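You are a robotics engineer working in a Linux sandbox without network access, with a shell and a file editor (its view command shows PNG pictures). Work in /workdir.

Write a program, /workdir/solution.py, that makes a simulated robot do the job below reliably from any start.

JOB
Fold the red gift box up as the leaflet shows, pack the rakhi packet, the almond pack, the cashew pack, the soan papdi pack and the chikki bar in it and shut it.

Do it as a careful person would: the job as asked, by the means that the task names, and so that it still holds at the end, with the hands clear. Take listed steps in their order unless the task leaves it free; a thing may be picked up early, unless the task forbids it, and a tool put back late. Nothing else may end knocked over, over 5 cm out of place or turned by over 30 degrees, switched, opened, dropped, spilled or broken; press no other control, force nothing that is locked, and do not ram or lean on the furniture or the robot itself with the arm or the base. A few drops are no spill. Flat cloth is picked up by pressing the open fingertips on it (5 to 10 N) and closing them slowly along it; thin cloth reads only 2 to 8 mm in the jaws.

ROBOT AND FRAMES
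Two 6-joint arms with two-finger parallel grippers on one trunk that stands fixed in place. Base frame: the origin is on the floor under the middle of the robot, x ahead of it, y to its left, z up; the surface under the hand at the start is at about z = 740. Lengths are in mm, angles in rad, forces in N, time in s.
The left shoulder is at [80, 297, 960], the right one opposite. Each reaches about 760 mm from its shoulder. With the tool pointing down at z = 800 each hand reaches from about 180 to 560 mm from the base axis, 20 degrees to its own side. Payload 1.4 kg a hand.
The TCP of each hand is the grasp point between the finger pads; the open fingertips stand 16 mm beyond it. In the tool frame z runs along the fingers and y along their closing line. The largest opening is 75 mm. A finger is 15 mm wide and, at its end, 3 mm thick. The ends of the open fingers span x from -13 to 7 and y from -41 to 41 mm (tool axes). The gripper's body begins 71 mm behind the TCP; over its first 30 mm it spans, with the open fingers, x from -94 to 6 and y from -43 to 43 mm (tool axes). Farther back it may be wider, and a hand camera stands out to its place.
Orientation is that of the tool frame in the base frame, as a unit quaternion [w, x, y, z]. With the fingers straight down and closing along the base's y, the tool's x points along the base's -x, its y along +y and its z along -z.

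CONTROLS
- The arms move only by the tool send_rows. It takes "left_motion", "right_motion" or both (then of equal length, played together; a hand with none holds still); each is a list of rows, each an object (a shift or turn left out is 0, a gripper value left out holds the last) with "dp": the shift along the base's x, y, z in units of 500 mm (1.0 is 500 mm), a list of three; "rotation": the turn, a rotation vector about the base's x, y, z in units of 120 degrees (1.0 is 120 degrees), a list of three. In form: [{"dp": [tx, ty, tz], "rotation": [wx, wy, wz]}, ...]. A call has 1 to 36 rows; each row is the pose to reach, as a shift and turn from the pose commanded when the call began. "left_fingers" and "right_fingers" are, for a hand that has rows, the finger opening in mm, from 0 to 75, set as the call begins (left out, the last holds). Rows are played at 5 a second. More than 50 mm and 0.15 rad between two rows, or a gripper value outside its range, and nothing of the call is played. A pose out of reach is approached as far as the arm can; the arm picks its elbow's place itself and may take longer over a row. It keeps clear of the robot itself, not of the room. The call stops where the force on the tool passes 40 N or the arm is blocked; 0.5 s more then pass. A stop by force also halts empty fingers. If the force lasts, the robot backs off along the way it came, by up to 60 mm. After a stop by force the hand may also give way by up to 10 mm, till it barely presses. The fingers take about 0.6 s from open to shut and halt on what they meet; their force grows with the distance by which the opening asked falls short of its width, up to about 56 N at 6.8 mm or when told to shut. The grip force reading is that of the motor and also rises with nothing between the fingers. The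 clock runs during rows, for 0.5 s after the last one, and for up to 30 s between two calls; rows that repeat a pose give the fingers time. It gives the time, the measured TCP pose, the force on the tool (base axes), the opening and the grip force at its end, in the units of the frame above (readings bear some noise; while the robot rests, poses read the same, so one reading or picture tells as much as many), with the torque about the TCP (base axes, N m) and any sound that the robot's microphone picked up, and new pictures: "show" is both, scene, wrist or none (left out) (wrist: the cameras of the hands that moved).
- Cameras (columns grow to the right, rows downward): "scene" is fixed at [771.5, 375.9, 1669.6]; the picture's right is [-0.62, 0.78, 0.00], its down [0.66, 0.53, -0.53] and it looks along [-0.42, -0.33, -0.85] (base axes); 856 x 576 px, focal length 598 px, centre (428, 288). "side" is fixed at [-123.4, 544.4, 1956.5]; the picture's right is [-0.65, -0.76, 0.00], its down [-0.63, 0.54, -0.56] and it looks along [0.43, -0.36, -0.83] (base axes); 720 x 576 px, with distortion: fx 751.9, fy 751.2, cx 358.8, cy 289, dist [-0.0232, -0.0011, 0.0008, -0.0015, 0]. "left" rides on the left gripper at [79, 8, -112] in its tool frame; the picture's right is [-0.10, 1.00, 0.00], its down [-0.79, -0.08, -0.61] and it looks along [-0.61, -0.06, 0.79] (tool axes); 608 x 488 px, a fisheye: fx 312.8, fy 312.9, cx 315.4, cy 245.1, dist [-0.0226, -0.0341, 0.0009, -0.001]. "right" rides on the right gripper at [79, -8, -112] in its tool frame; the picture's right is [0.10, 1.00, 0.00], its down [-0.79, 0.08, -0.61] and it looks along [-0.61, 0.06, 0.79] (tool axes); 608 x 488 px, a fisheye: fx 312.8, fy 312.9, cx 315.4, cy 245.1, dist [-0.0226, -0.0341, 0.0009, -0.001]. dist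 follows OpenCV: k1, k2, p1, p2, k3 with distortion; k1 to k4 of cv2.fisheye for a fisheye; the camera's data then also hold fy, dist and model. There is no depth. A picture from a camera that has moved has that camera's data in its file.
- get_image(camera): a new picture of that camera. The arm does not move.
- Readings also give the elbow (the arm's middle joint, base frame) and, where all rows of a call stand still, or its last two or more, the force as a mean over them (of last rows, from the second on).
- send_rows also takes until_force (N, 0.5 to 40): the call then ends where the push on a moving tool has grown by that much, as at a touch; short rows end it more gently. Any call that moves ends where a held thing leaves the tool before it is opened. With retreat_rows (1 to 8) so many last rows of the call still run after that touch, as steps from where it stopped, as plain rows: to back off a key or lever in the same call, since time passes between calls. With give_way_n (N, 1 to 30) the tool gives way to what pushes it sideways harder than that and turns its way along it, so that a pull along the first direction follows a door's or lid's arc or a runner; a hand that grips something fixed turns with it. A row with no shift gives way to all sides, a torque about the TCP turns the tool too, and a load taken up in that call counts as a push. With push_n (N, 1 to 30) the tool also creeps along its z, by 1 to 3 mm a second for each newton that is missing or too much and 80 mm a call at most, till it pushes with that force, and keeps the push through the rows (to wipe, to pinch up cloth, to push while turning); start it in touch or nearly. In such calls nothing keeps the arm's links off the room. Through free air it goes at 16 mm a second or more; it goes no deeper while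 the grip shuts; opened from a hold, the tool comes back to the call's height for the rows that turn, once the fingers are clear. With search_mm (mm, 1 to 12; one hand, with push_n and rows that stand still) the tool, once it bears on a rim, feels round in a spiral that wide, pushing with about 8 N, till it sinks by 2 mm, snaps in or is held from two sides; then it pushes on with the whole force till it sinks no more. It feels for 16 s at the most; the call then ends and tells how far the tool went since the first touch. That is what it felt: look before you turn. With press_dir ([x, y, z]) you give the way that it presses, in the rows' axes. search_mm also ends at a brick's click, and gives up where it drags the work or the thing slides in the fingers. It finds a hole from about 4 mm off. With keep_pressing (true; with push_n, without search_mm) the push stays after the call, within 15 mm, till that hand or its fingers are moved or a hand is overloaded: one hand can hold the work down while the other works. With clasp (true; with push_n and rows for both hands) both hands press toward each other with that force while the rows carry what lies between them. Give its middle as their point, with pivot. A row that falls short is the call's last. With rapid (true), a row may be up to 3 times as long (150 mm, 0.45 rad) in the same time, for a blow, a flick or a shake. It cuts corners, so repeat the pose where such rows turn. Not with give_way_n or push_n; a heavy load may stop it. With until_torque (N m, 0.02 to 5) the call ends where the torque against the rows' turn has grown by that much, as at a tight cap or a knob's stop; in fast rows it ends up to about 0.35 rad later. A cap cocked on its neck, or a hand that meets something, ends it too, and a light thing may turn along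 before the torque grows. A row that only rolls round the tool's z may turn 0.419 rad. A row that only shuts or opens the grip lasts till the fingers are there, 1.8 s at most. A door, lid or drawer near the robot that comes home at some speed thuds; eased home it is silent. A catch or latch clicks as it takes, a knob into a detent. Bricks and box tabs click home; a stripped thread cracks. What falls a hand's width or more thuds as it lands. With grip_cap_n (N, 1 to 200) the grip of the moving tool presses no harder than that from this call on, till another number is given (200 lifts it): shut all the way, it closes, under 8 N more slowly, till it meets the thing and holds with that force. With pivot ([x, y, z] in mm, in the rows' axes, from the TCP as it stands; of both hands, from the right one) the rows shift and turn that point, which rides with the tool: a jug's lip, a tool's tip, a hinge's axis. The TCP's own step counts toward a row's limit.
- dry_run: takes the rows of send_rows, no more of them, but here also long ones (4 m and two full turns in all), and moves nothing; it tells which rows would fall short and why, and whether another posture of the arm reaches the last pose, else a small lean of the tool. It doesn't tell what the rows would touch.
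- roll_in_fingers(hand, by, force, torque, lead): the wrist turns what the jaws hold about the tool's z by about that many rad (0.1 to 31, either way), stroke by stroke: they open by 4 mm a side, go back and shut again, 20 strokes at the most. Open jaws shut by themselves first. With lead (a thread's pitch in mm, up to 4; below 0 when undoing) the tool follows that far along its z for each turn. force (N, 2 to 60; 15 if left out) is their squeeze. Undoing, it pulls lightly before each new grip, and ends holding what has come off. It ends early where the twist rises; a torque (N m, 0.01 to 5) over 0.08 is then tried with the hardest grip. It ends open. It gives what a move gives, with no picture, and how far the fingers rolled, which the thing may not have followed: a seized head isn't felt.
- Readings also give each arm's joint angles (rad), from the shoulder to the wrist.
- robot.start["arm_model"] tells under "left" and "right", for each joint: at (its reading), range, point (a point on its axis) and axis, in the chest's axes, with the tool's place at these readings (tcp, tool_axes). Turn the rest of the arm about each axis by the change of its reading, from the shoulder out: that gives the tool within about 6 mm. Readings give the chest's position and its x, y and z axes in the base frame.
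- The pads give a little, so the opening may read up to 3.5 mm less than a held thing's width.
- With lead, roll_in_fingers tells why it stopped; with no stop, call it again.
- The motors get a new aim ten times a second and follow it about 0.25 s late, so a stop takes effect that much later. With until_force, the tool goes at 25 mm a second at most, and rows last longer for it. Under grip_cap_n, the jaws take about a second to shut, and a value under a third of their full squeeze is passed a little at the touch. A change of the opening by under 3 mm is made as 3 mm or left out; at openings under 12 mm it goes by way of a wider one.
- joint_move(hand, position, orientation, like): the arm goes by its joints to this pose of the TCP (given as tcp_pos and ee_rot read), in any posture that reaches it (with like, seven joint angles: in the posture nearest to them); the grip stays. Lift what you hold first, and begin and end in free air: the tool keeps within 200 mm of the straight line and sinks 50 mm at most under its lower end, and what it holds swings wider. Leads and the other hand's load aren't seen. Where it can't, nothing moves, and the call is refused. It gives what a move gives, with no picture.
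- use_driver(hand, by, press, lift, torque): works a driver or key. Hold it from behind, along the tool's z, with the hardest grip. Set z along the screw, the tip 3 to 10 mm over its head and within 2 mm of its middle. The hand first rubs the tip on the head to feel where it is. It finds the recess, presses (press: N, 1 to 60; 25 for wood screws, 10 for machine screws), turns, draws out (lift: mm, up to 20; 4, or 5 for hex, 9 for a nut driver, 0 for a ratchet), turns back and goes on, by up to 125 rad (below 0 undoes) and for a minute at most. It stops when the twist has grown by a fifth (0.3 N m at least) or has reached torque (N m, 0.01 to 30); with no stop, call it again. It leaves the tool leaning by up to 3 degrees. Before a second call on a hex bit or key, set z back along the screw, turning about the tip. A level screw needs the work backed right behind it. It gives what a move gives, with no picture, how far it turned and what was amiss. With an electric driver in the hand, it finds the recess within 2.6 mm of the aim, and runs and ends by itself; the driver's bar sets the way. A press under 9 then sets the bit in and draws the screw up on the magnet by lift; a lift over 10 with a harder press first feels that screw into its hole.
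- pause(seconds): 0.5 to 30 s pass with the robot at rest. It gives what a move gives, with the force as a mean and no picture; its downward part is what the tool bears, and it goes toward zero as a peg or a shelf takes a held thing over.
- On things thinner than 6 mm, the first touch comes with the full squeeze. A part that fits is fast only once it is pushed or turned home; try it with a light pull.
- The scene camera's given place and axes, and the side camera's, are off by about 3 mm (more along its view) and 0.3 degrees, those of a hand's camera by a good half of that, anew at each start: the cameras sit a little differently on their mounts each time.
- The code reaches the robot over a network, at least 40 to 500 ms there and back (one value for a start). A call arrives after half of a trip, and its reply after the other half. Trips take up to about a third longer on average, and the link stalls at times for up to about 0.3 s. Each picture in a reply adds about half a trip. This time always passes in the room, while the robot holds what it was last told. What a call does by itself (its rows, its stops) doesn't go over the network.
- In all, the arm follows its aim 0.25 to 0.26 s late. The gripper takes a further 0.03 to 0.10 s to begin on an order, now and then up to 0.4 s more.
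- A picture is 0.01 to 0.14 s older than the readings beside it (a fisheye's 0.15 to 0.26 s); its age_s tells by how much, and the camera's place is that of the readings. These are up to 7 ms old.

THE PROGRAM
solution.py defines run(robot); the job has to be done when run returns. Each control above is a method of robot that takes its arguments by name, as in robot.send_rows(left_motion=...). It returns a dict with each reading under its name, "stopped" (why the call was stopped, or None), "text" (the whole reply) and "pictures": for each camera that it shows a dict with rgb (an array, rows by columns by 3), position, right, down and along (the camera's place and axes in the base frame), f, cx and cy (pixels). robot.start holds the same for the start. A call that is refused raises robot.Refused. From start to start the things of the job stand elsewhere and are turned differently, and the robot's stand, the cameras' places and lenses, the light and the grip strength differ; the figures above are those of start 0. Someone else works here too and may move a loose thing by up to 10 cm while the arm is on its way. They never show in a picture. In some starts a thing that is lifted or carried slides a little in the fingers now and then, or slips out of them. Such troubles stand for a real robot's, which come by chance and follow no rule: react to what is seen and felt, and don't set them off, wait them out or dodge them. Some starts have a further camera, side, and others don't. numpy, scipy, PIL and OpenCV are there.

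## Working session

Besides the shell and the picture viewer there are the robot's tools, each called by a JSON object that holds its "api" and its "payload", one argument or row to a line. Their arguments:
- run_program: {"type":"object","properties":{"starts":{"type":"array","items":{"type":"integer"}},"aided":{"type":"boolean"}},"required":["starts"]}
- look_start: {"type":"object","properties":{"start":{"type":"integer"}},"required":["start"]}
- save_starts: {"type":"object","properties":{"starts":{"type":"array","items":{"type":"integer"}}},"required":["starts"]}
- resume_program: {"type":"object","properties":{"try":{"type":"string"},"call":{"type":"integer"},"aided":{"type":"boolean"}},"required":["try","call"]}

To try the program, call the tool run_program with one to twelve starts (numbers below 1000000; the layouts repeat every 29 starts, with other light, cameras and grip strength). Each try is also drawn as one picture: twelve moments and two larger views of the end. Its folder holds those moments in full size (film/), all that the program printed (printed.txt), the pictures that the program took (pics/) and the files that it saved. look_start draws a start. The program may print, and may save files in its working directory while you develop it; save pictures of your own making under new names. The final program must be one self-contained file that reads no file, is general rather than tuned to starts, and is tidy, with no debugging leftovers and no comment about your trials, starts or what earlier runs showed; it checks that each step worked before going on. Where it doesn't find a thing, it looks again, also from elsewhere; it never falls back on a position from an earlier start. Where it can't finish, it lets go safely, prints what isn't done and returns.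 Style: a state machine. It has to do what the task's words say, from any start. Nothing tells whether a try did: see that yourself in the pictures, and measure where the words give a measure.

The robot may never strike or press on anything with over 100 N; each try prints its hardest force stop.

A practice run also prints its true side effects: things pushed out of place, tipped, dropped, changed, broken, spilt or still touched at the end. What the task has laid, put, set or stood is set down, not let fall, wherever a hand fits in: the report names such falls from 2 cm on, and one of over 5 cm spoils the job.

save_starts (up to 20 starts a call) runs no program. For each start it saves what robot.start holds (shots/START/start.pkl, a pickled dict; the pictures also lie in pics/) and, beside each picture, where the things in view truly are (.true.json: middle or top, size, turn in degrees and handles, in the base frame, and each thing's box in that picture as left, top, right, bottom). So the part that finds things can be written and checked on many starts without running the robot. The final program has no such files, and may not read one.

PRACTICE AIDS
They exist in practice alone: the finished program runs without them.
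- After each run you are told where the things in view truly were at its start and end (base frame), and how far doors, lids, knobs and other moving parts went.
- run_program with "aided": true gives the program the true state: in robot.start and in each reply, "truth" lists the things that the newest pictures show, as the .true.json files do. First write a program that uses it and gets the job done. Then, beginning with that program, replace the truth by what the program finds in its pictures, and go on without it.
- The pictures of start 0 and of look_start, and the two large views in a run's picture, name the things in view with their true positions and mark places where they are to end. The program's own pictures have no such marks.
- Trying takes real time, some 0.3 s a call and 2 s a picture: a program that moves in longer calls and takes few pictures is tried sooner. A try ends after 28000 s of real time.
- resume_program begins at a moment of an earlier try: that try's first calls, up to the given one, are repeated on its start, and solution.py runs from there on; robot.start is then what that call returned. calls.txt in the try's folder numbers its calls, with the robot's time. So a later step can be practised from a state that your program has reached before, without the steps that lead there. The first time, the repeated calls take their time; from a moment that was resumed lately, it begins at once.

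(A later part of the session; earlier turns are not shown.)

```bash
cd /workdir/src; wc -l *.py | tail -30; cat b.sh; cat k_job.py
```

```text
    18 digest.py
    18 dr.py
    43 dv.py
   363 e_arms.py
     6 ed.py
   158 f_plan.py
    15 fl.py
   234 g_steps.py
   269 h_fold.py
   223 i_pack.py
   280 j_see.py
   329 k_job.py
    21 map.py
    45 mock.py
     4 sh.py
    10 st.py
    22 t1.py
    14 t2.py
    15 t3.py
    31 t4.py
    21 t5.py
    22 t6.py
    15 t7.py
    14 t8.py
    21 t9.py
    40 x1.py
    11 x2.py
    11 x3.py
    70 x_dev.py
  2943 total
#!/bin/bash
# ./b.sh UNTIL [run:call ...]     (R = recoveries allowed)
cd /workdir/src; u=$1; shift; { echo -n "FROMS={"; for a in "$@"; do r=${a%:*}; c=${a#*:}; ls ../runs/$r/ck_$c.pkl >&2; echo -n "'${r##*start}':('$r','$c'),"; done; echo "}"; } > /tmp/cfg.py; echo "UNTIL='$u'; STOP_RECOVER=${R:-3}" >> /tmp/cfg.py; ./build.sh /tmp/cfg.py $X
from j_see import *  #DEV
# ---------------------------------------------------------------- the job


class State(Enum):
    SURVEY = auto()
    CLEAR = auto()
    CENTRE = auto()
    SIDES = auto()
    EARS = auto()
    FRONT = auto()
    LOCK = auto()
    FLAPS = auto()
    BACK = auto()
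    PACK = auto()
    SHUT = auto()
    WITHDRAW = auto()
    RELOCATE = auto()
    RECOVER = auto()
    END = auto()


# The stages of the work in their order: what each achieves, and the creases that it may bend.
STAGES = {
    State.SIDES: ("folding the sides up", family("side+") + family("side-")),
    State.EARS: ("folding the ears in", family("side+") + family("side-")),
    State.FRONT: ("folding the front wall", family("front")),
    State.LOCK: ("locking the front wall", family("front")),
    State.FLAPS: ("folding the wings and the flap", ["wing+", "wing-", "flap"]),
    State.BACK: ("folding the back wall", LID),
    State.PACK: ("packing", []),
    State.SHUT: ("shutting the lid", ["back", "lid"]),
}
HOME_SHIFTS = list(product((0, -12, 12), (0, -25, 25, 55), (0, -3, 3)))  # x, y (mm) and heading (degrees)


class GiveUp(Exception):
    """A step has failed too often."""


class Job:
    """The state machine. Each pass through a stage does one step; CLEAR and CENTRE make room before every step."""

    def __init__(self, robot):
        self.rig = Rig(robot)
        self.tracker, self.finder = self.rig.tracker, Finder(self.rig)
        self.folder, self.packer = Folder(self.rig), Packer(self.rig, self.finder)
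        self.stage, self.tries = State.SIDES, Counter()
        self.home_shift, self.reached, self.awkward = HOME_SHIFTS[0], np.eye(4), None

    def run(self, state=State.SURVEY):
        while state is not State.END:
            try:
                state = passing(self, state)  #DEV
                state = getattr(self, state.name.lower())()
            except OutOfReach as trouble:
                log("OUT OF REACH", trouble)  #DEV
                self.awkward, state = trouble.step, State.RELOCATE
            except (Trouble, self.rig.robot.Refused) as trouble:
                log("TROUBLE", trouble)  #DEV
                print("Trouble:", trouble)
                state = State.RECOVER
            except GiveUp as reason:
                log("GIVE UP", reason)  #DEV
                print("Giving up:", reason)
                state = State.WITHDRAW

    def attempt(self, what, limit):
        self.tries[what] += 1
        if self.tries[what] > limit:
            raise GiveUp(f"could not {what}")

    def advance(self):
        self.stage = State(self.stage.value + 1)
        if self.stage is State.FLAPS:
            self.home_shift = HOME_SHIFTS[0]
        return self.stage if self.stage is State.WITHDRAW else State.CLEAR

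    def angle(self, name):
        return deg(self.tracker.angles[name])

    def near_and_far(self, kind):
        """The two sides or wings, the one next to the robot first."""
        return [kind + sign for sign in ("+-" if self.tracker.box[0, 0] < 0 else "-+")]

    def inspect(self, *creases):
        """Checks the result of a step in the hand's last picture and those of the fixed cameras."""
        views = self.rig.views[-1:] + self.rig.snap()
        if not self.finder.check_folds(views, creases):
            raise Trouble("the carton does not look as expected")
        self.finder.check_packs(views)
        return State.CLEAR

    def home(self):
        """Where the hands can do the next step.

        For a near panel to be pried up, its crease lies on the table, and its edge either well on it or well beyond it.
        """
        edge, way = self.rig.table_edge, np.sign(-self.tracker.box[1, 1])
        side, wing = self.near_and_far("side")[0], self.near_and_far("wing")[0]
        if self.angle(side) < 70 or (self.stage is State.FLAPS and not self.lifted(wing, wing)):
            x = max(400, edge + (174 if edge < 256 else 114))
        else:
            x = max(388, edge + 62)
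        y, (dx, dy, turn) = 22 if self.stage.value < State.FLAPS.value else 50, self.home_shift
        return level_poses(np.array([x + dx, way * (y + dy), TABLE, np.pi * (way > 0) + way * rad(2 + turn)]))

    def at_home(self):
        """Whether the carton is close to its home, or has not strayed far since it was."""
        distance, turn = apart(self.tracker.box, self.home())
        leeway = 28 if np.allclose(self.reached, self.home()) else 7 + self.tries["slide the carton within reach"]
        return max(distance, 190 * turn) < leeway

    def keep_out(self, spare=0):
        """Boxes that cover the carton's way home, and the room that the fingers need round it there."""
        way = blend(self.home(), self.tracker.box, np.linspace(0, 1, 7), np.zeros(3))
        if self.at_home():
            way = way[-1:]
        return [(T, half + (14 if i else 24) + spare) for i, box in enumerate(way)
                for T, half in panel_boxes(panel_frames(box, self.tracker.angles), NAMES)]

    def unpacked(self):
        return [name for name in SIZES if name not in self.rig.packs or self.rig.packs[name].seat is None]

    def look_everywhere(self):
        self.tries["look"] += 1
        return self.finder.look_around(LOOKOUTS[self.tries["look"] % 2 == 0])

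    def survey(self):
        self.attempt("find the box", 3)
        views = self.rig.views[-4:] + self.look_everywhere()
        self.finder.find_carton(views)
        if agreement(views) < 0.66 or sum(view.found for view in views) < 200:
            return State.SURVEY
        self.rig.tracking = True
        self.finder.find_leaflet(views)
        self.finder.learn_white(views)
        self.finder.find_table(views)
        self.finder.find_packs(views, list(SIZES))
        return State.CLEAR

    def clear(self):
        """Finds the packs that have gone missing, and moves those aside that lie in the way."""
        missing = [name for name in SIZES if name not in self.rig.packs and self.tries["find " + name] < 4]
        if missing:
            self.tries.update("find " + name for name in missing)
            self.finder.find_packs(self.look_everywhere(), missing)
            return State.CLEAR
        keep_out = self.keep_out()
        packs = [pack for pack in self.rig.packs.values() if pack.seat is None and pack.gap(pack.pose, keep_out) < 0.01]
        if not packs:
            return State.CENTRE
        pack = min(packs, key=lambda pack: (self.tries[f"move the {pack.name} aside"], -abs(pack.pose[1, 3])))
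        self.attempt(f"move the {pack.name} aside", 8)
        self.packer.put_aside(pack, self.keep_out(10))
        return State.CLEAR

    def centre(self):
        """Slides the carton to where the hands can work on it."""
        if self.at_home():
            self.reached, self.tries["slide the carton within reach"] = self.home(), 0
            return self.stage
        self.attempt("slide the carton within reach", 12)
        self.reached = np.eye(4)
        distance, turn = apart(self.tracker.box, self.home())
        walled = max(self.angle("side+"), self.angle("side-")) > 55
        for part in np.array([1, 0.6, 0.3]) / max(distance / 110, turn / rad(24), 1):
            target = blend(self.tracker.box, self.home(), np.array([part]), np.zeros(3))[0]
            try:
                (self.folder.drag if walled else self.folder.slide)(target)
                return self.inspect()
            except OutOfReach:
                continue
        raise Trouble("the hands cannot get at the carton to slide it")

    def relocate(self):
        """Chooses a new home for the carton, where the hands can do the step that was out of their reach."""
        self.attempt("find a place to " + self.awkward.title, 5)
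        before, scores = self.tracker.snapshot(), {}
        for self.home_shift in HOME_SHIFTS:
            self.tracker.restore(before)
            home = self.home()
            self.tracker.x[POSE] = *home[:2, 3], heading_of(home)
            pair = self.folder.choose(self.awkward)
            scores[self.home_shift] = pair[0].score if pair else -9
            scores[self.home_shift] -= norm(np.divide(self.home_shift, (60, 90, 15))) + self.tries[self.awkward.title, self.home_shift]
        self.tracker.restore(before)
        self.home_shift, self.reached = max(scores, key=scores.get), np.eye(4)
        self.tries[self.awkward.title, self.home_shift] += 1
        log("relocate", self.home_shift, round(scores[self.home_shift], 2))  #DEV
        return State.CLEAR

    def lifted(self, name, hinge):
        return self.folder.edge(name, hinge)[2] > 4.5

    def pry(self, name):
        self.attempt(f"pry up the {name}", 7)
        self.folder.pry(name)
        self.rig.verify()
        return State.CLEAR

    def bend(self, name, hinge, last):
        """Pries a panel's edge off the table or, if it is clear of it, carries it round the hinge to that angle."""
        if not self.lifted(name, hinge):
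            return self.pry(name)
        self.attempt(f"fold the {hinge}", 5)
        self.folder.fold(name, hinge, rad(last))
        return self.inspect(*family(hinge))

    def sides(self):
        sides, wing = self.near_and_far("side"), self.near_and_far("wing")[0]
        for name, hinge in ("inner", "front"), (wing, wing):  # later on, the hand has no room or no support for this
            if self.angle(sides[0]) < 70 and not self.lifted(name, hinge):
                return self.pry(name)
        for name in sides:
            if self.angle(name) < 70:
                return self.bend(name, name, 163)
        return self.advance()

    def ears(self):
        sides = self.near_and_far("side")[::-1]
        for side in sides:
            for name in family(side)[1:]:
                if self.angle(name) < 70:
                    self.attempt(f"fold the ear {name}", 4)
                    self.folder.fold_ear(name)
                    return self.inspect(name)
        for side in sides:
            if abs(self.angle(side) - 90) > 2.5 + 3 * self.tries[f"straighten the {side}"]:
                self.attempt(f"straighten the {side}", 4)
                self.folder.straighten(side, rad(91))
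                self.rig.verify()
                return State.CLEAR
        return self.advance()

    def tucked(self):
        return min(self.angle("front"), (self.angle("top") + self.angle("inner")) / 2) > 72

    def front(self):
        if self.tucked():
            return self.advance()
        if self.angle("front") < 20:
            return self.bend("inner", "front", 80)
        self.attempt("tuck in the front", 4)
        self.folder.tuck()
        return self.inspect("front", "top", "inner")

    def lock(self):
        if not self.tucked():
            self.stage, self.rig.clicks = State.FRONT, 0
            return State.CLEAR
        if self.rig.clicks >= 2:
            return self.advance()
        self.attempt("click the tabs home", 5)
        if self.tries["click the tabs home"] > 1:
            self.folder.straighten("front", np.pi / 2, push=14)
        self.folder.click()
        return self.inspect("front", "top", "inner")

    def flaps(self):
        for name in self.near_and_far("wing"):
            if self.angle(name) < 80:
                return self.bend(name, name, 171)
        if self.angle("flap") < 66:  # creased any further, the flap would not bear on the front wall and hold the lid
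            return self.bend("flap", "flap", 142 + 3 * self.tries["fold the flap"])
        return self.advance()

    def back(self):
        if self.angle("back") + self.angle("lid") > 8:
            self.folder.require(shut_step(self.tracker.angles))  # the carton is slid while it is still empty
            return self.advance()
        self.attempt("fold the back wall up", 4)
        self.folder.lift_lid()
        return self.inspect("back")

    def pack(self):
        for name in self.unpacked():
            if name in self.rig.packs and self.tries["pack " + name] < 8:
                self.tries["pack " + name] += 1
                pack = self.rig.packs[name]
                pair = self.packer.choose_carry(pack, "box", self.packer.berths(pack))
                if pair:
                    self.packer.carry(pack, *pair)
                else:
                    self.packer.put_aside(pack, self.keep_out(10))
                return State.CLEAR
        return self.advance()

    def shut(self):
        if self.angle("back") + self.angle("lid") > 174:
            return self.advance()
        self.attempt("shut the lid", 4)
        self.folder.shut()
        for arm in self.rig.arms:
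            arm.park()
        self.rig.snap("left")
        return self.inspect(*["back", "lid", "flap"] * 2)

    def recover(self):
        """Frees the hands, and finds the carton, its folds and the packs anew."""
        self.attempt("recover", 14)
        for arm in self.rig.arms:
            arm.release()
        if not self.rig.tracking:
            return State.SURVEY
        self.tracker.loosen(3, rad(2))
        views = self.look_everywhere()
        if agreement(views) < 0.75:
            self.finder.find_carton(views)
        if not self.finder.check_folds(views, STAGES[self.stage][1] * 2):
            return State.RECOVER
        self.finder.find_packs(views, self.unpacked())
        return State.CLEAR

    def withdraw(self):
        for arm in self.rig.arms:
            try:
                arm.release()
                arm.park()
            except (Trouble, self.rig.robot.Refused) as trouble:
                print("Trouble:", trouble)
        undone = [what for stage, (what, _) in STAGES.items() if stage.value >= self.stage.value and what != "packing"]
        undone += ["packing the " + name for name in self.unpacked()]
        print("Not done: " + ", ".join(undone) if undone else "The box is folded, packed and shut.")
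        return State.END


#FIN def run(robot):
#FIN     Job(robot).run()
```

```bash
cd /workdir/src; cat i_pack.py
```

```text
from h_fold import *  #DEV
# ---------------------------------------------------------------- moving the packs

SIZES = {"rakhi packet": (110, 40, 17), "almond pack": (70, 50, 20), "cashew pack": (70, 50, 20),
         "soan papdi pack": (55, 55, 20), "chikki bar": (90, 40, 17)}
# Where each pack's middle goes in the box's frame, or how far off the middle of the pack that it goes on.
BERTHS = {"rakhi packet": (0, 46, None), "almond pack": (-41, -22, None), "cashew pack": (41, -22, None),
          "soan papdi pack": (3, 2, "almond pack"), "chikki bar": (0, 0, "rakhi packet")}
HOLD = np.array([(-86, -58), (86, 76)])  # the part of the floor where the lid's wings and flap do not come down


class Pack:
    def __init__(self, name, pose):
        self.name, self.size, self.pose = name, np.array(SIZES[name], float), pose
        self.seat = None  # its pose in the box's frame, once it is packed

    @property
    def box(self):
        return self.pose, self.size / 2

    def turns(self):
        """The turns that leave the pack's shape as it is."""
        return frame(np.zeros(3), about(Z, rad(np.arange(0, 360, 90 if self.size[0] == self.size[1] else 180))))

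    def gap(self, poses, boxes):
        """For each pose of the pack, the least gap to the boxes."""
        footprint = np.array(list(product(np.linspace(-0.5, 0.5, 7), np.linspace(-0.5, 0.5, 4), [0]))) * self.size
        return box_gap(place(poses[..., None, :, :], footprint), 0, boxes)

    def edges(self):
        """Points on the pack's upper and lower edges, and their outward normals."""
        rows = [(np.roll((s, along), axis), up, np.roll((s, 0), axis)) for axis, s, up in product((0, 1), (1, -1), (1, -1))
                for along in np.linspace(-0.85, 0.85, 7 if up > 0 else 4)]
        return np.array([(*p, up) for p, up, _ in rows]) * self.size / 2, np.array([(*n, 0.0) for _, _, n in rows])

    def filling(self, pose):
        """Balls (x, y, z, radius) that fill the pack in that pose."""
        inner = self.size / 2 - 8
        centres = place(pose, np.array(list(product(np.linspace(-1, 1, 5), (-1, 1), [0]))) * inner)
        return np.c_[centres, np.full(len(centres), 11)]


def pick_step(pack, play):
    ways = []
    for turn, tilt in product(pack.turns(), rad([0, -10, 10, -20, 20, -32, 32])):
        R = turn[:3, :3] @ DOWN @ about(Y, tilt)
        tip, grasp = lowest_corner(R), frame(np.zeros(3), R, (-2, 0, 8))
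        grasp = shifted(grasp, Z * (3.5 - pack.size[2] / 2 - place(grasp, tip)[2]))
        ways.append(Way([shifted(grasp, Z * 40), grasp], tip, abs(tilt)))
    return Step("pick up the " + pack.name, pack.name, ways, min(pack.size[1] + play, 75), [pack.name])


def set_step(pack, pick, origin, spots):
    """Setting a pack, held as by that pick, down at one of the spots (pose, cost)."""
    ways = []
    for (spot, cost), turn in product(spots, pack.turns()):
        down = spot @ turn @ pick.poses[1]
        rise = 72 - spot[2, 3] + pack.size[2] / 2 if origin == "box" else 35
        ways.append(Way([shifted(down, Z * rise), down], pick.tip, cost, spot=spot @ turn))
    return Step("set down the " + pack.name, origin, ways, pack.size[1] + 9, [pack.name])


def draw_step(pack, moves):
    """Pressing on a pack and sliding it by one of the moves (shift, cost)."""
    ways = []
    slants = [(10, 0), (25, 0), (38, 0), (46, 0), *product((44, 52, 60), (90, -90))]  # rolled, the hand reaches farther
    for heading, (tilt, roll), (move, cost) in product(range(-80, 81, 16), slants, moves):
        R = about(Z, rad(heading)) @ DOWN @ about(Y, -rad(tilt)) @ about(Z, rad(roll))
        tip = lowest_corner(R, -10 * np.clip(R[2, 1] / 0.15, -1, 1))
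        top = pack.pose[:3, 3] + Z * pack.size[2] / 2 + 7 * unit(move)
        poses = frame([top + Z * 35, top, top + move, top + move + Z * 35], R, tip)
        ways.append(Way(np.linalg.inv(pack.pose) @ poses, tip, cost + R[2, 2]))
    return Step("draw the " + pack.name + " nearer", pack.name, ways, 14, [pack.name], force=6)


class Packer(Planner):
    """The steps that move a pack."""

    def __init__(self, rig, finder):
        super().__init__(rig)
        self.finder = finder

    def others(self, pack):
        return [other.box for other in self.rig.packs.values() if other is not pack]

    def berths(self, pack):
        """Free spots (pose, cost) for the pack in the box."""
        x, y, under = BERTHS[pack.name]
        middle = np.array([x, y, CARD + pack.size[2] / 2])
        if under in self.rig.packs and self.rig.packs[under].seat is not None:
            middle += self.rig.packs[under].seat[:3, 3] * (1, 1, 0) + Z * SIZES[under][2]
        elif under:
            middle[:2] = BERTHS[under][:2]
        offsets = np.array(list(product(range(-9, 10, 3), range(-9, 10, 3), [0])))
        spots = frame(middle + offsets)
        beyond = np.maximum(HOLD[0] - spots[:, :2, 3], spots[:, :2, 3] - HOLD[1]) + pack.size[:2] / 2
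        gap = pack.gap(self.tracker.box @ spots, self.others(pack))
        costs = norm(offsets) / 25 + np.maximum(beyond + 3, 0).sum(1) / 6 + np.maximum(9 - gap, 0) / 5
        return [(spots[i], costs[i]) for i in np.argsort(costs)[:25] if gap[i] > 2 and beyond[i].max() <= 1]

    def remoteness(self, pack, points):
        """How awkward the points are for the hand on the pack's side of the carton."""
        side = np.sign(pack.pose[1, 3] - self.tracker.box[1, 3] - 1e-3)
        return norm(points[:, :2] - (420, 380 * side)) / 300

    def stands(self, pack, keep_out):
        """Free spots (pose, cost) for the pack on the table, within easy reach."""
        grid = product(range(250, 660, 20), range(-650, 700, 20), [TABLE + pack.size[2] / 2], rad([0, 45, 90, 135]))
        spots = level_poses(np.array(list(grid)))
        spots = spots[self.remoteness(pack, spots[:, :3, 3]) < 1.1]
        beyond_edge = frame([self.rig.table_edge - 500, 0, TABLE]), np.array([500, 2000, 100])
        gap = pack.gap(spots, self.others(pack) + list(self.rig.furniture.values()))
        free = (gap > 14) & (pack.gap(spots, keep_out) > 2) & (pack.gap(spots, [beyond_edge]) > 15)
        costs = norm(spots[:, :3, 3] - pack.pose[:3, 3]) / 400 + self.remoteness(pack, spots[:, :3, 3])
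        costs += np.maximum(36 - gap, 0) / 15 + abs(spots[:, 1, 0]) / 4 + np.maximum(320 - spots[:, 0, 3], 0) / 30
        return [(spots[i], costs[i]) for i in np.argsort(costs) if free[i]][:60]

    def draws(self, pack, stands):
        """Free ways (shift, cost) along which the pack can slide, best to where it can be picked up."""
        moves = np.array([length * about(Z, a)[0] for length in (50, 85, 120) for a in rad(np.arange(0, 360, 20))])
        poses = shifted(pack.pose, moves[:, None] * np.linspace(0.25, 1, 6)[:, None])
        gaps = pack.gap(poses, self.rig.solids([pack.name]) + panel_boxes(self.tracker.frames(), NAMES[1:]))
        ends = poses[:, -1, :3, 3]
        costs = 4 * self.remoteness(pack, ends) + np.maximum(25 - gaps[:, -1], 0) / 10
        free = (gaps.min(1) > 9) & (ends[:, 0] > self.rig.table_edge + 60)
        start, draws = pack.pose, []
        for i in [i for i in np.argsort(costs) if free[i]][:14]:
            pack.pose = poses[i, -1]
            draws.append((moves[i], costs[i] + 3 * (self.choose_carry(pack, "room", stands[::3]) is None)))
        pack.pose = start
        return draws

    def choose_carry(self, pack, origin, spots):
        """The best plans of one arm for picking the pack up and setting it down; or None."""
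        for play in (24, 11) if spots else ():
            pairs = [(pick, plan) for arm in self.arms for pick in self.rank(pick_step(pack, play), arm)[:10]
                     for plan in self.rank(set_step(pack, pick, origin, spots), arm)[:1]]
            if pairs:
                return max(pairs, key=lambda pair: pair[0].score + pair[1].score)
        return None

    def reach_for(self, pack, plan):
        """Goes over the pack and has a close look; tells whether it still lies as the plan takes it to."""
        arm, planned = plan.arm, pack.pose
        if arm.gap_to(plan.at(plan.poses), plan.opening, arm.other.balls()).min() < 30:
            arm.other.park()
        arm.travel(plan.hover(), plan.opening, rest=1, look=True)
        self.rig.verify()
        if not self.finder.confirm(pack, self.rig.views[-1:]):
            raise Trouble(f"the {pack.name} is not where it was")
        pack.pose = min(pack.pose @ pack.turns(), key=lambda pose: apart(pose, planned)[1])
        note("seen", pack.name, arm, plan.tip)  #DEV
        if (np.array(apart(pack.pose, planned)) > (9, 0.14)).any():
            return False
        arm.glide(plan.hover(), tip=plan.tip)
        arm.settle()
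        return True

    def check_grip(self, arm, pack):
        if abs(arm.opening - pack.size[1]) > 7 or arm.squeeze < 3:
            raise Trouble(f"the {pack.name} is not in the fingers")

    def carry(self, pack, pick, plan):
        """Picks the pack up and sets it down as planned, unless it has been moved."""
        arm = pick.arm
        note(pick.step.title, "", pick); note(plan.step.title, "", plan)  #DEV
        if not self.reach_for(pack, pick):
            return
        arm.glide(pick.at(pick.poses[1]), tip=pick.tip, step=12, rest=0)
        arm.stay(5, fingers=0, cap=15)
        note("grip", pack.name, arm, pick.tip)  #DEV
        self.check_grip(arm, pack)
        pack.seat, arm.held, arm.grasp = None, pack, np.linalg.inv(pick.poses[1])
        arm.rise(40)
        self.check_grip(arm, pack)
        arm.travel(plan.hover())
        arm.approach(plan.hover(), plan.tip)
        self.check_grip(arm, pack)
        held(self, arm, pack)  #DEV
        down = plan.at(plan.poses[1])
        arm.glide(shifted(down, Z * 22), tip=plan.tip, step=14)
        arm.settle(1.5)
        arm.glide([down, down], [NO_FORCE, -Z * 2], plan.tip, step=8)
        note("down", "box", arm, plan.tip)  #DEV
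        self.check_grip(arm, pack)
        arm.held, pack.pose = None, plan.at(plan.spot)
        arm.stay(2, fingers=plan.opening)
        arm.glide(shifted(plan.hover(), Z * 10), tip=plan.tip, step=18, look=True)
        self.finder.confirm(pack, self.rig.views[-1:])
        seat = np.linalg.inv(self.tracker.box) @ pack.pose
        corners = place(seat, pack.edges()[0])[:, :2]
        if pack.name in self.rig.packs and plan.step.origin == "box" and ((corners > HOLD[0] - 7) & (corners < HOLD[1] + 7)).all():
            pack.seat = seat
        placed(self, pack, plan)  #DEV

    def draw(self, pack, keep_out):
        """Slides a pack that the fingers cannot take where it lies."""
        moves = self.draws(pack, self.stands(pack, keep_out))
        pair = moves and self.choose(draw_step(pack, moves))
        if not pair:
            raise Trouble(f"the {pack.name} is out of reach")
        plan = pair[0]
        note(plan.step.title, "", plan)  #DEV
        if self.reach_for(pack, plan):
            self.press(plan)
            move = plan.at(plan.poses[2])[:3, 3] - plan.at(plan.poses[1])[:3, 3]
            push = (0.45 * unit(move) - Z) * plan.step.force
            plan.arm.glide(plan.at(plan.poses[1:3]), push, plan.tip, step=10)
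            note("drawn", pack.name, plan.arm, plan.tip)  #DEV
            pack.pose = shifted(pack.pose, move)
            self.let_go(plan, rest=1, look=True)
            self.finder.find_packs(self.rig.views[-1:] + self.rig.snap(), [pack.name])

    def put_aside(self, pack, keep_out):
        """Brings the pack to a free spot on the table, or else a neighbour that leaves the fingers no room."""
        crowd = [other for other in self.rig.packs.values() if other.seat is None and pack.gap(pack.pose, [other.box]) < 25]
        for mover in sorted(crowd, key=lambda other: other is not pack):
            pair = self.choose_carry(mover, "room", self.stands(mover, keep_out + [pack.box] * (mover is not pack)))
            if pair:
                return self.carry(mover, *pair)
        return self.draw(pack, keep_out)
```

```bash
cd /workdir/src; cat e_arms.py
```

```text
from d_track import *  #DEV
# ---------------------------------------------------------------- moving the arms

NO_FORCE = np.zeros(3)
SHELF = frame([40, 0, 860]), np.array([140, 415, 36])
TRUNK = frame([0, 0, 1200]), np.array([90, 150, 330])


class Trouble(Exception):
    """A step could not be done as planned."""


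class Stopped(Trouble):
    """The robot has cut a move short, and neither arm pushes any more."""


def load_offset(hand, q, force, tip):
    """How far the soft joints must be told beyond q for the tool point to push with that force; and its share of
    the most that the arm may trail its command."""
    T, points, axes = chain(hand, q)
    levers = np.cross(axes, place(T, tip)[..., None, :] - points)
    offset = apply(levers, force) / STIFFNESS
    return offset, np.maximum(norm(apply(flip(levers), offset)) / 130, norm(apply(flip(axes), offset)) / 0.41)


class Arm:
    """One arm, moved in true poses: its errors, friction and softness are made up for."""

    def __init__(self, rig, hand):
        self.rig, self.hand, self.tracker = rig, hand, rig.tracker
        self.reset()
        self.in_step, self.held, self.grasp = True, None, None

    def reset(self):
        """Takes the measured pose for the commanded one, till the next rest in free air tells better."""
        self.in_step = False
        self.sent = read_pose(self.hand, self.rig.reply)
        self.aim = self.wish = self.q
        self.push, self.tip, self.lag, self.trim = NO_FORCE, TIP, np.zeros(6), np.zeros(6)

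    @property
    def q(self):
        return solve_joints(self.hand, read_pose(self.hand, self.rig.reply))[0]

    @property
    def pose(self):
        return self.tracker.true_pose(self.hand, self.q)

    @property
    def goal(self):
        return self.tracker.true_pose(self.hand, self.aim)

    @property
    def opening(self):
        return self.rig.reply[self.hand + "_gripper_width"]

    @property
    def squeeze(self):
        return self.rig.reply[self.hand + "_finger_force"]

    @property
    def force(self):
        return np.array(self.rig.reply[self.hand + "_contact_force"])

    @property
    def other(self):
        return self.rig.arms[1 - HANDS.index(self.hand)]

    def balls(self, poses=None, opening=None):
        q = solve_joints(self.hand, self.pose if poses is None else poses)[0]
        burden = self.held.filling(self.grasp) if self.held else ()
        return balls(self.hand, q, self.opening if opening is None else opening, burden)

    def rows(self, q, forces, tip):
        """The poses to tell the arm for a path of joint readings, with a push at the tool point."""
        rows, last = [], self.sent
        offset, strain = load_offset(self.hand, q, forces, tip)
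        for wish in q + self.trim + offset / np.maximum(strain, 1)[:, None]:
            self.lag = np.clip(self.lag + (wish - self.wish) / 0.002, -1, 1)
            self.wish = wish
            T = chain(self.hand, np.clip(wish + self.lag * FRICTION_LAG, LOW, HIGH))[0]
            count = int(np.max(np.divide(apart(last, T), (49, 0.147)))) + 1
            rows += list(blend(last, T, np.arange(1, count + 1) / count, np.zeros(3)))
            last = T
        self.aim, self.push, self.tip = q[-1], np.broadcast_to(forces, (len(q), 3))[-1], tip
        return rows

    def drive(self, q, forces, tip, rest=1, fingers=None, cap=200, look=False):
        grip = {} if fingers is None else {self.hand + "_fingers": float(np.clip(fingers, 0, 75)), "grip_cap_n": cap}
        self.rig.play({self: self.rows(q, forces, tip)}, rest, look, **grip)

    def glide(self, poses, forces=NO_FORCE, tip=TIP, step=30, turn=0.12, **how):
        """Moves through true poses, the tool point going straight from one to the next."""
        poses = np.reshape(poses, (-1, 4, 4))
        path, pushes, A, a = [], [], self.goal, self.push
        for B, b in zip(poses, np.broadcast_to(forces, (len(poses), 3))):
            count = int(max(norm(place(B, tip) - place(A, tip)) / step, apart(A, B)[1] / turn, norm(b - a) / (3 if norm(b) > norm(a) else 6))) + 1
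            t = np.arange(1, count + 1) / count
            path.append(blend(A, B, t, tip))
            pushes.append(a + t[:, None] * (b - a))
            A, a = B, b
        self.drive(self.tracker.joints(self.hand, np.concatenate(path))[0], np.concatenate(pushes), tip, **how)

    def stay(self, rest=1, **how):
        self.drive(self.aim[None], self.push, self.tip, rest, **how)

    def settle(self, within=2.0, tries=2):
        """Takes out what the arm, in free air, has come to rest off its goal."""
        for _ in range(tries):
            log("   settle", self.hand, place(self.pose, self.tip) - place(self.goal, self.tip), deg(self.q - self.aim))  #DEV
            if norm(place(self.pose, self.tip) - place(self.goal, self.tip)) < within:
                return
            miss = self.aim - self.q
            self.trim = self.trim + np.clip(miss, -0.02, 0.02) * (abs(miss) > 0.0025)
            self.stay(0)

    def approach(self, pose, tip=TIP):
        """Takes a close look from a pose just clear of the work, and comes to rest there exactly."""
        self.glide(pose, tip=tip, step=20, look=True)
        self.rig.verify()
        self.settle()

    def rise(self, by=70, **how):
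        self.glide(shifted(self.goal, Z * by), rest=int("look" in how), **how)

    def room(self, poses, opening, boxes=None, tips=True, table=TABLE):
        """For each pose, the least gap (mm) between this arm and the table or the boxes."""
        centres, radii = self.balls(poses, opening)
        gap = (centres[..., TIP_BALLS:, 2] - radii[TIP_BALLS:]).min(-1) - table + 4
        if not tips:
            centres, radii = centres[..., TIP_BALLS:, :], radii[TIP_BALLS:]
        return np.minimum(gap, box_gap(centres, radii, self.rig.solids() if boxes is None else boxes))

    def gap_to(self, poses, opening, others):
        """For each pose, the least gap between this arm and the given balls."""
        (centres, radii), (far, far_radii) = self.balls(poses, opening), others
        far_radii = np.broadcast_to(far_radii, far.shape[:-1]).ravel()
        gaps = (cdist(centres.reshape(-1, 3), far.reshape(-1, 3)) - far_radii).min(1)
        return (gaps.reshape(centres.shape[:-1]) - radii).min(-1)

    def parking(self):
        side = SIDE[self.hand]
        return frame([310, 310 * side, 930], DOWN)

    def route(self, target, opening, start=None, others=None):
        """Joint postures that lead to the target without touching anything, or None."""
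        start = self.goal if start is None else start
        others = others or self.other.balls()

        def gaps(q):
            T = self.tracker.true_pose(self.hand, q)
            low = T[:, 2, 3] - TABLE - 20
            return np.minimum.reduce([self.room(T, opening), self.gap_to(T, opening, others) - 10, low])

        ends = np.array([start, target])
        stops = [ends, self.parking()[None]] + [shifted(ends, Z * up + way) for up, way in DETOURS[self.hand]]
        nodes, margins = self.tracker.joints(self.hand, np.concatenate(stops))
        room = gaps(nodes)
        usable = [i for i in range(1, len(nodes)) if i == 1 or (margins[i] > 0.03 and room[i] > 12)]
        queue, reached = [(0.0, 0.0, [0])], set()
        while queue:
            _, spent, path = heapq.heappop(queue)
            i = path[-1]
            if i in reached:
                continue
            if len(path) > 1:
                a, b = nodes[path[-2]], nodes[i]
                t = np.linspace(0, 1, int(abs(b - a).max() / 0.05) + 3)
                needed = np.minimum(12, np.minimum(room[path[-2]] - 2 + 60 * t, room[i] - 2 + 60 * (1 - t)))
                if (gaps(a + (b - a) * t[:, None]) < needed).any():
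                    continue
            if i == 1:
                return nodes[path]
            reached.add(i)
            for j in usable:
                cost = spent + norm(nodes[j] - nodes[i]) + 0.2
                heapq.heappush(queue, (cost + norm(nodes[1] - nodes[j]), cost, path + [j]))
        return None

    def follow(self, nodes, **how):
        """Runs through joint postures at the pace that the rows allow."""
        path = []
        for a, b in zip(nodes, nodes[1:]):
            T = chain(self.hand, np.linspace(a, b, 9))[0]
            count = int(8 * max(np.max(np.divide(apart(A, B), (40, 0.135))) for A, B in zip(T, T[1:]))) + 1
            path.append(np.linspace(a, b, count + 1)[1:])
        self.trim = np.zeros(6)
        self.drive(np.concatenate(path), NO_FORCE, TIP, **how)

    def regain(self):
        """After a stop or a row that fell short: lifts the hand clear and learns where it is commanded to be."""
        self.in_step &= bool(self.push.any() or apart(self.sent, read_pose(self.hand, self.rig.reply))[0] < 28)
        for _ in range(4):
            if self.in_step:
                return
            if self.room(self.pose, self.opening) < 8 or self.pose[2, 3] < TABLE + 35 or norm(self.force) > 9:
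                self.rise(30)
                continue
            self.stay(2)
            wanted, got = chain(self.hand, self.aim)[0], read_pose(self.hand, self.rig.reply)
            log("resync", self.hand, got[:3, 3] - wanted[:3, 3])  #DEV
            self.sent = frame(self.sent[:3, 3] + got[:3, 3] - wanted[:3, 3],
                              self.sent[:3, :3] @ wanted[:3, :3].T @ got[:3, :3])
            self.aim, self.in_step = self.q, True
            self.wish = self.aim + self.trim

    def release(self):
        """Stops pushing, sets down or lets go what the fingers hold, and lifts the hand clear."""
        if self.held and self.squeeze > 3 and self.opening > self.held.size[1] - 7:
            drop = np.linspace(0, self.held.pose[2, 3] - self.held.size[2] / 2 - TABLE + 8, 20)
            with suppress(Stopped):
                self.rig.play({self: list(shifted(self.sent, -Z * drop[:, None]))}, until_force=5)
            self.reset()
        width, self.held = self.opening + 12 * (self.squeeze > 2.5 and self.opening > 1), None
        self.glide(self.pose if self.push.any() else self.goal, rest=2, fingers=width)
        if self.goal[2, 3] < TABLE + 110:
            self.glide(shifted(self.goal, Z * (TABLE + 120 - self.goal[2, 3])), step=15)

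    def travel(self, target, opening=None, **how):
        """Goes to a pose in free air, sending the other arm away if it is in the way."""
        self.regain()
        width = self.opening if opening is None else max(opening, self.opening)
        nodes = self.route(target, width) if self.gap_to(target, width, self.other.balls()) > 6 else None
        if nodes is None and not self.other.push.any():
            self.other.park()
            nodes = self.route(target, width)
        if nodes is None:
            raise Trouble(f"no free way for the {self.hand} arm")
        self.follow(nodes, **{"rest": 0, "fingers": opening, **how})

    def park(self):
        self.regain()
        if apart(self.goal, self.parking())[0] > 30:
            nodes = self.route(self.parking(), self.opening)
            if nodes is None:
                raise Trouble(f"the {self.hand} arm cannot withdraw")
            self.follow(nodes, rest=0)


DETOURS = {hand: [(up, np.array([x, y * SIDE[hand], 0])) for up in (60, 130) for x, y in
                  ((0, 0), (-70, 0), (70, 0), (0, 100), (-60, 200), (60, 100), (0, -70), (-60, -120))] for hand in HANDS}


def agreement(views):
    """The share of the carton's edges that the views show where they are expected."""
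    return (sum(view.found for view in views) + 4) / (sum(view.expected for view in views) + 4)


class Rig:
    """The robot, what it knows of the scene, and the calls between the two."""

    def __init__(self, robot):
        self.robot, self.reply = robot, robot.start
        self.tracker, self.tracking = Tracker(), False
        self.arms = [Arm(self, hand) for hand in HANDS]
        self.packs, self.furniture, self.table_edge = {}, {"shelf": SHELF, "trunk": TRUNK}, None
        self.fixed_cameras = ["scene"] + ["side"] * ("side" in robot.start["pictures"])
        self.views = [self.view(name, picture) for name, picture in robot.start["pictures"].items()]
        self.clicks = 0

    def call(self, control, **order):
        reply = control(**order)
        self.reply = {**self.reply, **reply}
        self.clicks += reply.get("text", "").count("click")
        record(self, order, reply)  #DEV
        for arm in self.arms:
            if arm.held:
                arm.held.pose = arm.pose @ arm.grasp
        for name, picture in (reply.get("pictures") or {}).items():
            self.views = self.views[-11:] + [self.view(name, picture)]
            if self.tracking:
                self.see(self.views[-1])
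        return reply

    def play(self, paths, rest=1, look=False, **order):
        """Plays each arm's rows together, and rests."""
        count = max(len(rows) for rows in paths.values()) + rest
        for first in range(0, count, 36):
            for arm, rows in paths.items():
                part = np.array(rows + rows[-1:] * (count - len(rows)))[first:first + 36]
                shifts = (part[:, :3, 3] - arm.sent[:3, 3]) / 500
                turns = rotvec(part[:, :3, :3] @ arm.sent[:3, :3].T) / rad(120)
                order[arm.hand + "_motion"] = [{"dp": s.tolist(), "rotation": t.tolist()} for s, t in zip(shifts, turns)]
                arm.sent = part[-1]
            if look and first + 36 >= count:
                order["show"] = "wrist"
            reply, order = self.call(self.robot.send_rows, **order), {}
            if "out of reach" in reply["text"] or reply["stopped"]: log("STOP", reply["stopped"], [l[:200] for l in reply["text"].split("\n") if "reach" in l]); log("  trail", [np.round(apart(arm.sent, read_pose(arm.hand, reply)), 2).tolist() for arm in paths])  #DEV
            for arm in paths:
                arm.in_step &= "out of reach" not in reply["text"]
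            if reply["stopped"]:
                for arm in self.arms:
                    arm.reset()
                raise Stopped(reply["stopped"])

    def view(self, name, picture):
        view = View(name, picture)
        view.postures = {arm.hand: (arm.q, arm.opening) for arm in self.arms}
        view.q = view.postures[name][0] if name in HANDS else None
        self.tracker.aim(view)
        return view

    def see(self, view):
        """Lets a picture correct what is known, unless it does not show the carton about as expected."""
        before, fits = self.tracker.snapshot(), []
        for slip in (0, 9):
            self.tracker.loosen(slip, 0)
            view.found, view.expected = self.tracker.see(view, self.hidden)
            fits.append((agreement([view]) - slip / 70, view.found, view.expected, self.tracker.snapshot()))
            self.tracker.restore(before)
            if agreement([view]) > 0.7:
                break
        share, view.found, view.expected, after = max(fits, key=lambda fit: fit[0])
        self.tracker.restore(after if share > 0.55 and view.expected else before)
        self.tracker.aim(view)
        for pack in self.packs.values():
            if pack.seat is not None:
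                pack.pose = self.tracker.box @ pack.seat
        seen(self, view)  #DEV

    def snap(self, *hands):
        """New pictures from the fixed cameras and from these hands."""
        names = [*self.fixed_cameras, *hands]
        for name in names:
            self.call(self.robot.get_image, camera=name)
        return self.views[-len(names):]

    def verify(self):
        """Makes sure that the carton lies as it is thought to, by the newest picture and if need be by more."""
        newest = self.views[-1:]
        if agreement(newest) < 0.68 and agreement(newest + self.snap()) < 0.66:
            raise Trouble("the carton does not lie as expected")

    def hidden(self, view, points, skip=()):
        """Which points the view cannot show for the arms, the furniture or the packs."""
        rows = []
        for hand, (q, opening) in view.postures.items():
            tool = view.tool if hand == view.name else self.tracker.true_pose(hand, q)
            centres, radii = balls(hand, solve_joints(hand, tool)[0], opening)
            keep = norm(centres - view.eye) > radii + 12
            rows.append(np.c_[centres, radii + (4 if hand == view.name else 8)][keep])
        boxes = self.solids(NAMES + ["trunk", "wall", *skip])
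        boxes += [arm.held.box for arm in self.arms if arm.held and arm.held.name not in skip]
        rows, flat = np.vstack(rows), points.reshape(-1, 3)
        hidden = ~view.shows(view.project(flat), 2)
        hidden[~hidden] = view.behind(flat[~hidden], rows[:, :3], rows[:, 3], [(T, half + 4) for T, half in boxes])
        return hidden.reshape(points.shape[:-1])

    def solids(self, skip=()):
        """Boxes (pose, half size) that the arms must not touch."""
        held = [arm.held for arm in self.arms]
        boxes = [pack.box for name, pack in self.packs.items() if name not in skip and pack not in held]
        panels = panel_boxes(self.tracker.frames(), [name for name in NAMES if name not in skip])
        boxes += [(T, half) for T, half in panels if T[2, 3] + abs(T[2, :3]) @ half > TABLE + 9]
        return boxes + [box for name, box in self.furniture.items() if name not in skip]

    def origin(self, name):
        """The frame of a crease, of a pack, of the box or of the room."""
        if name in FOLDS:
            return self.tracker.frames()[PANELS[name].parent] @ PANELS[name].crease
        return self.tracker.box if name == "box" else np.eye(4) if name == "room" else self.packs[name].pose
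```

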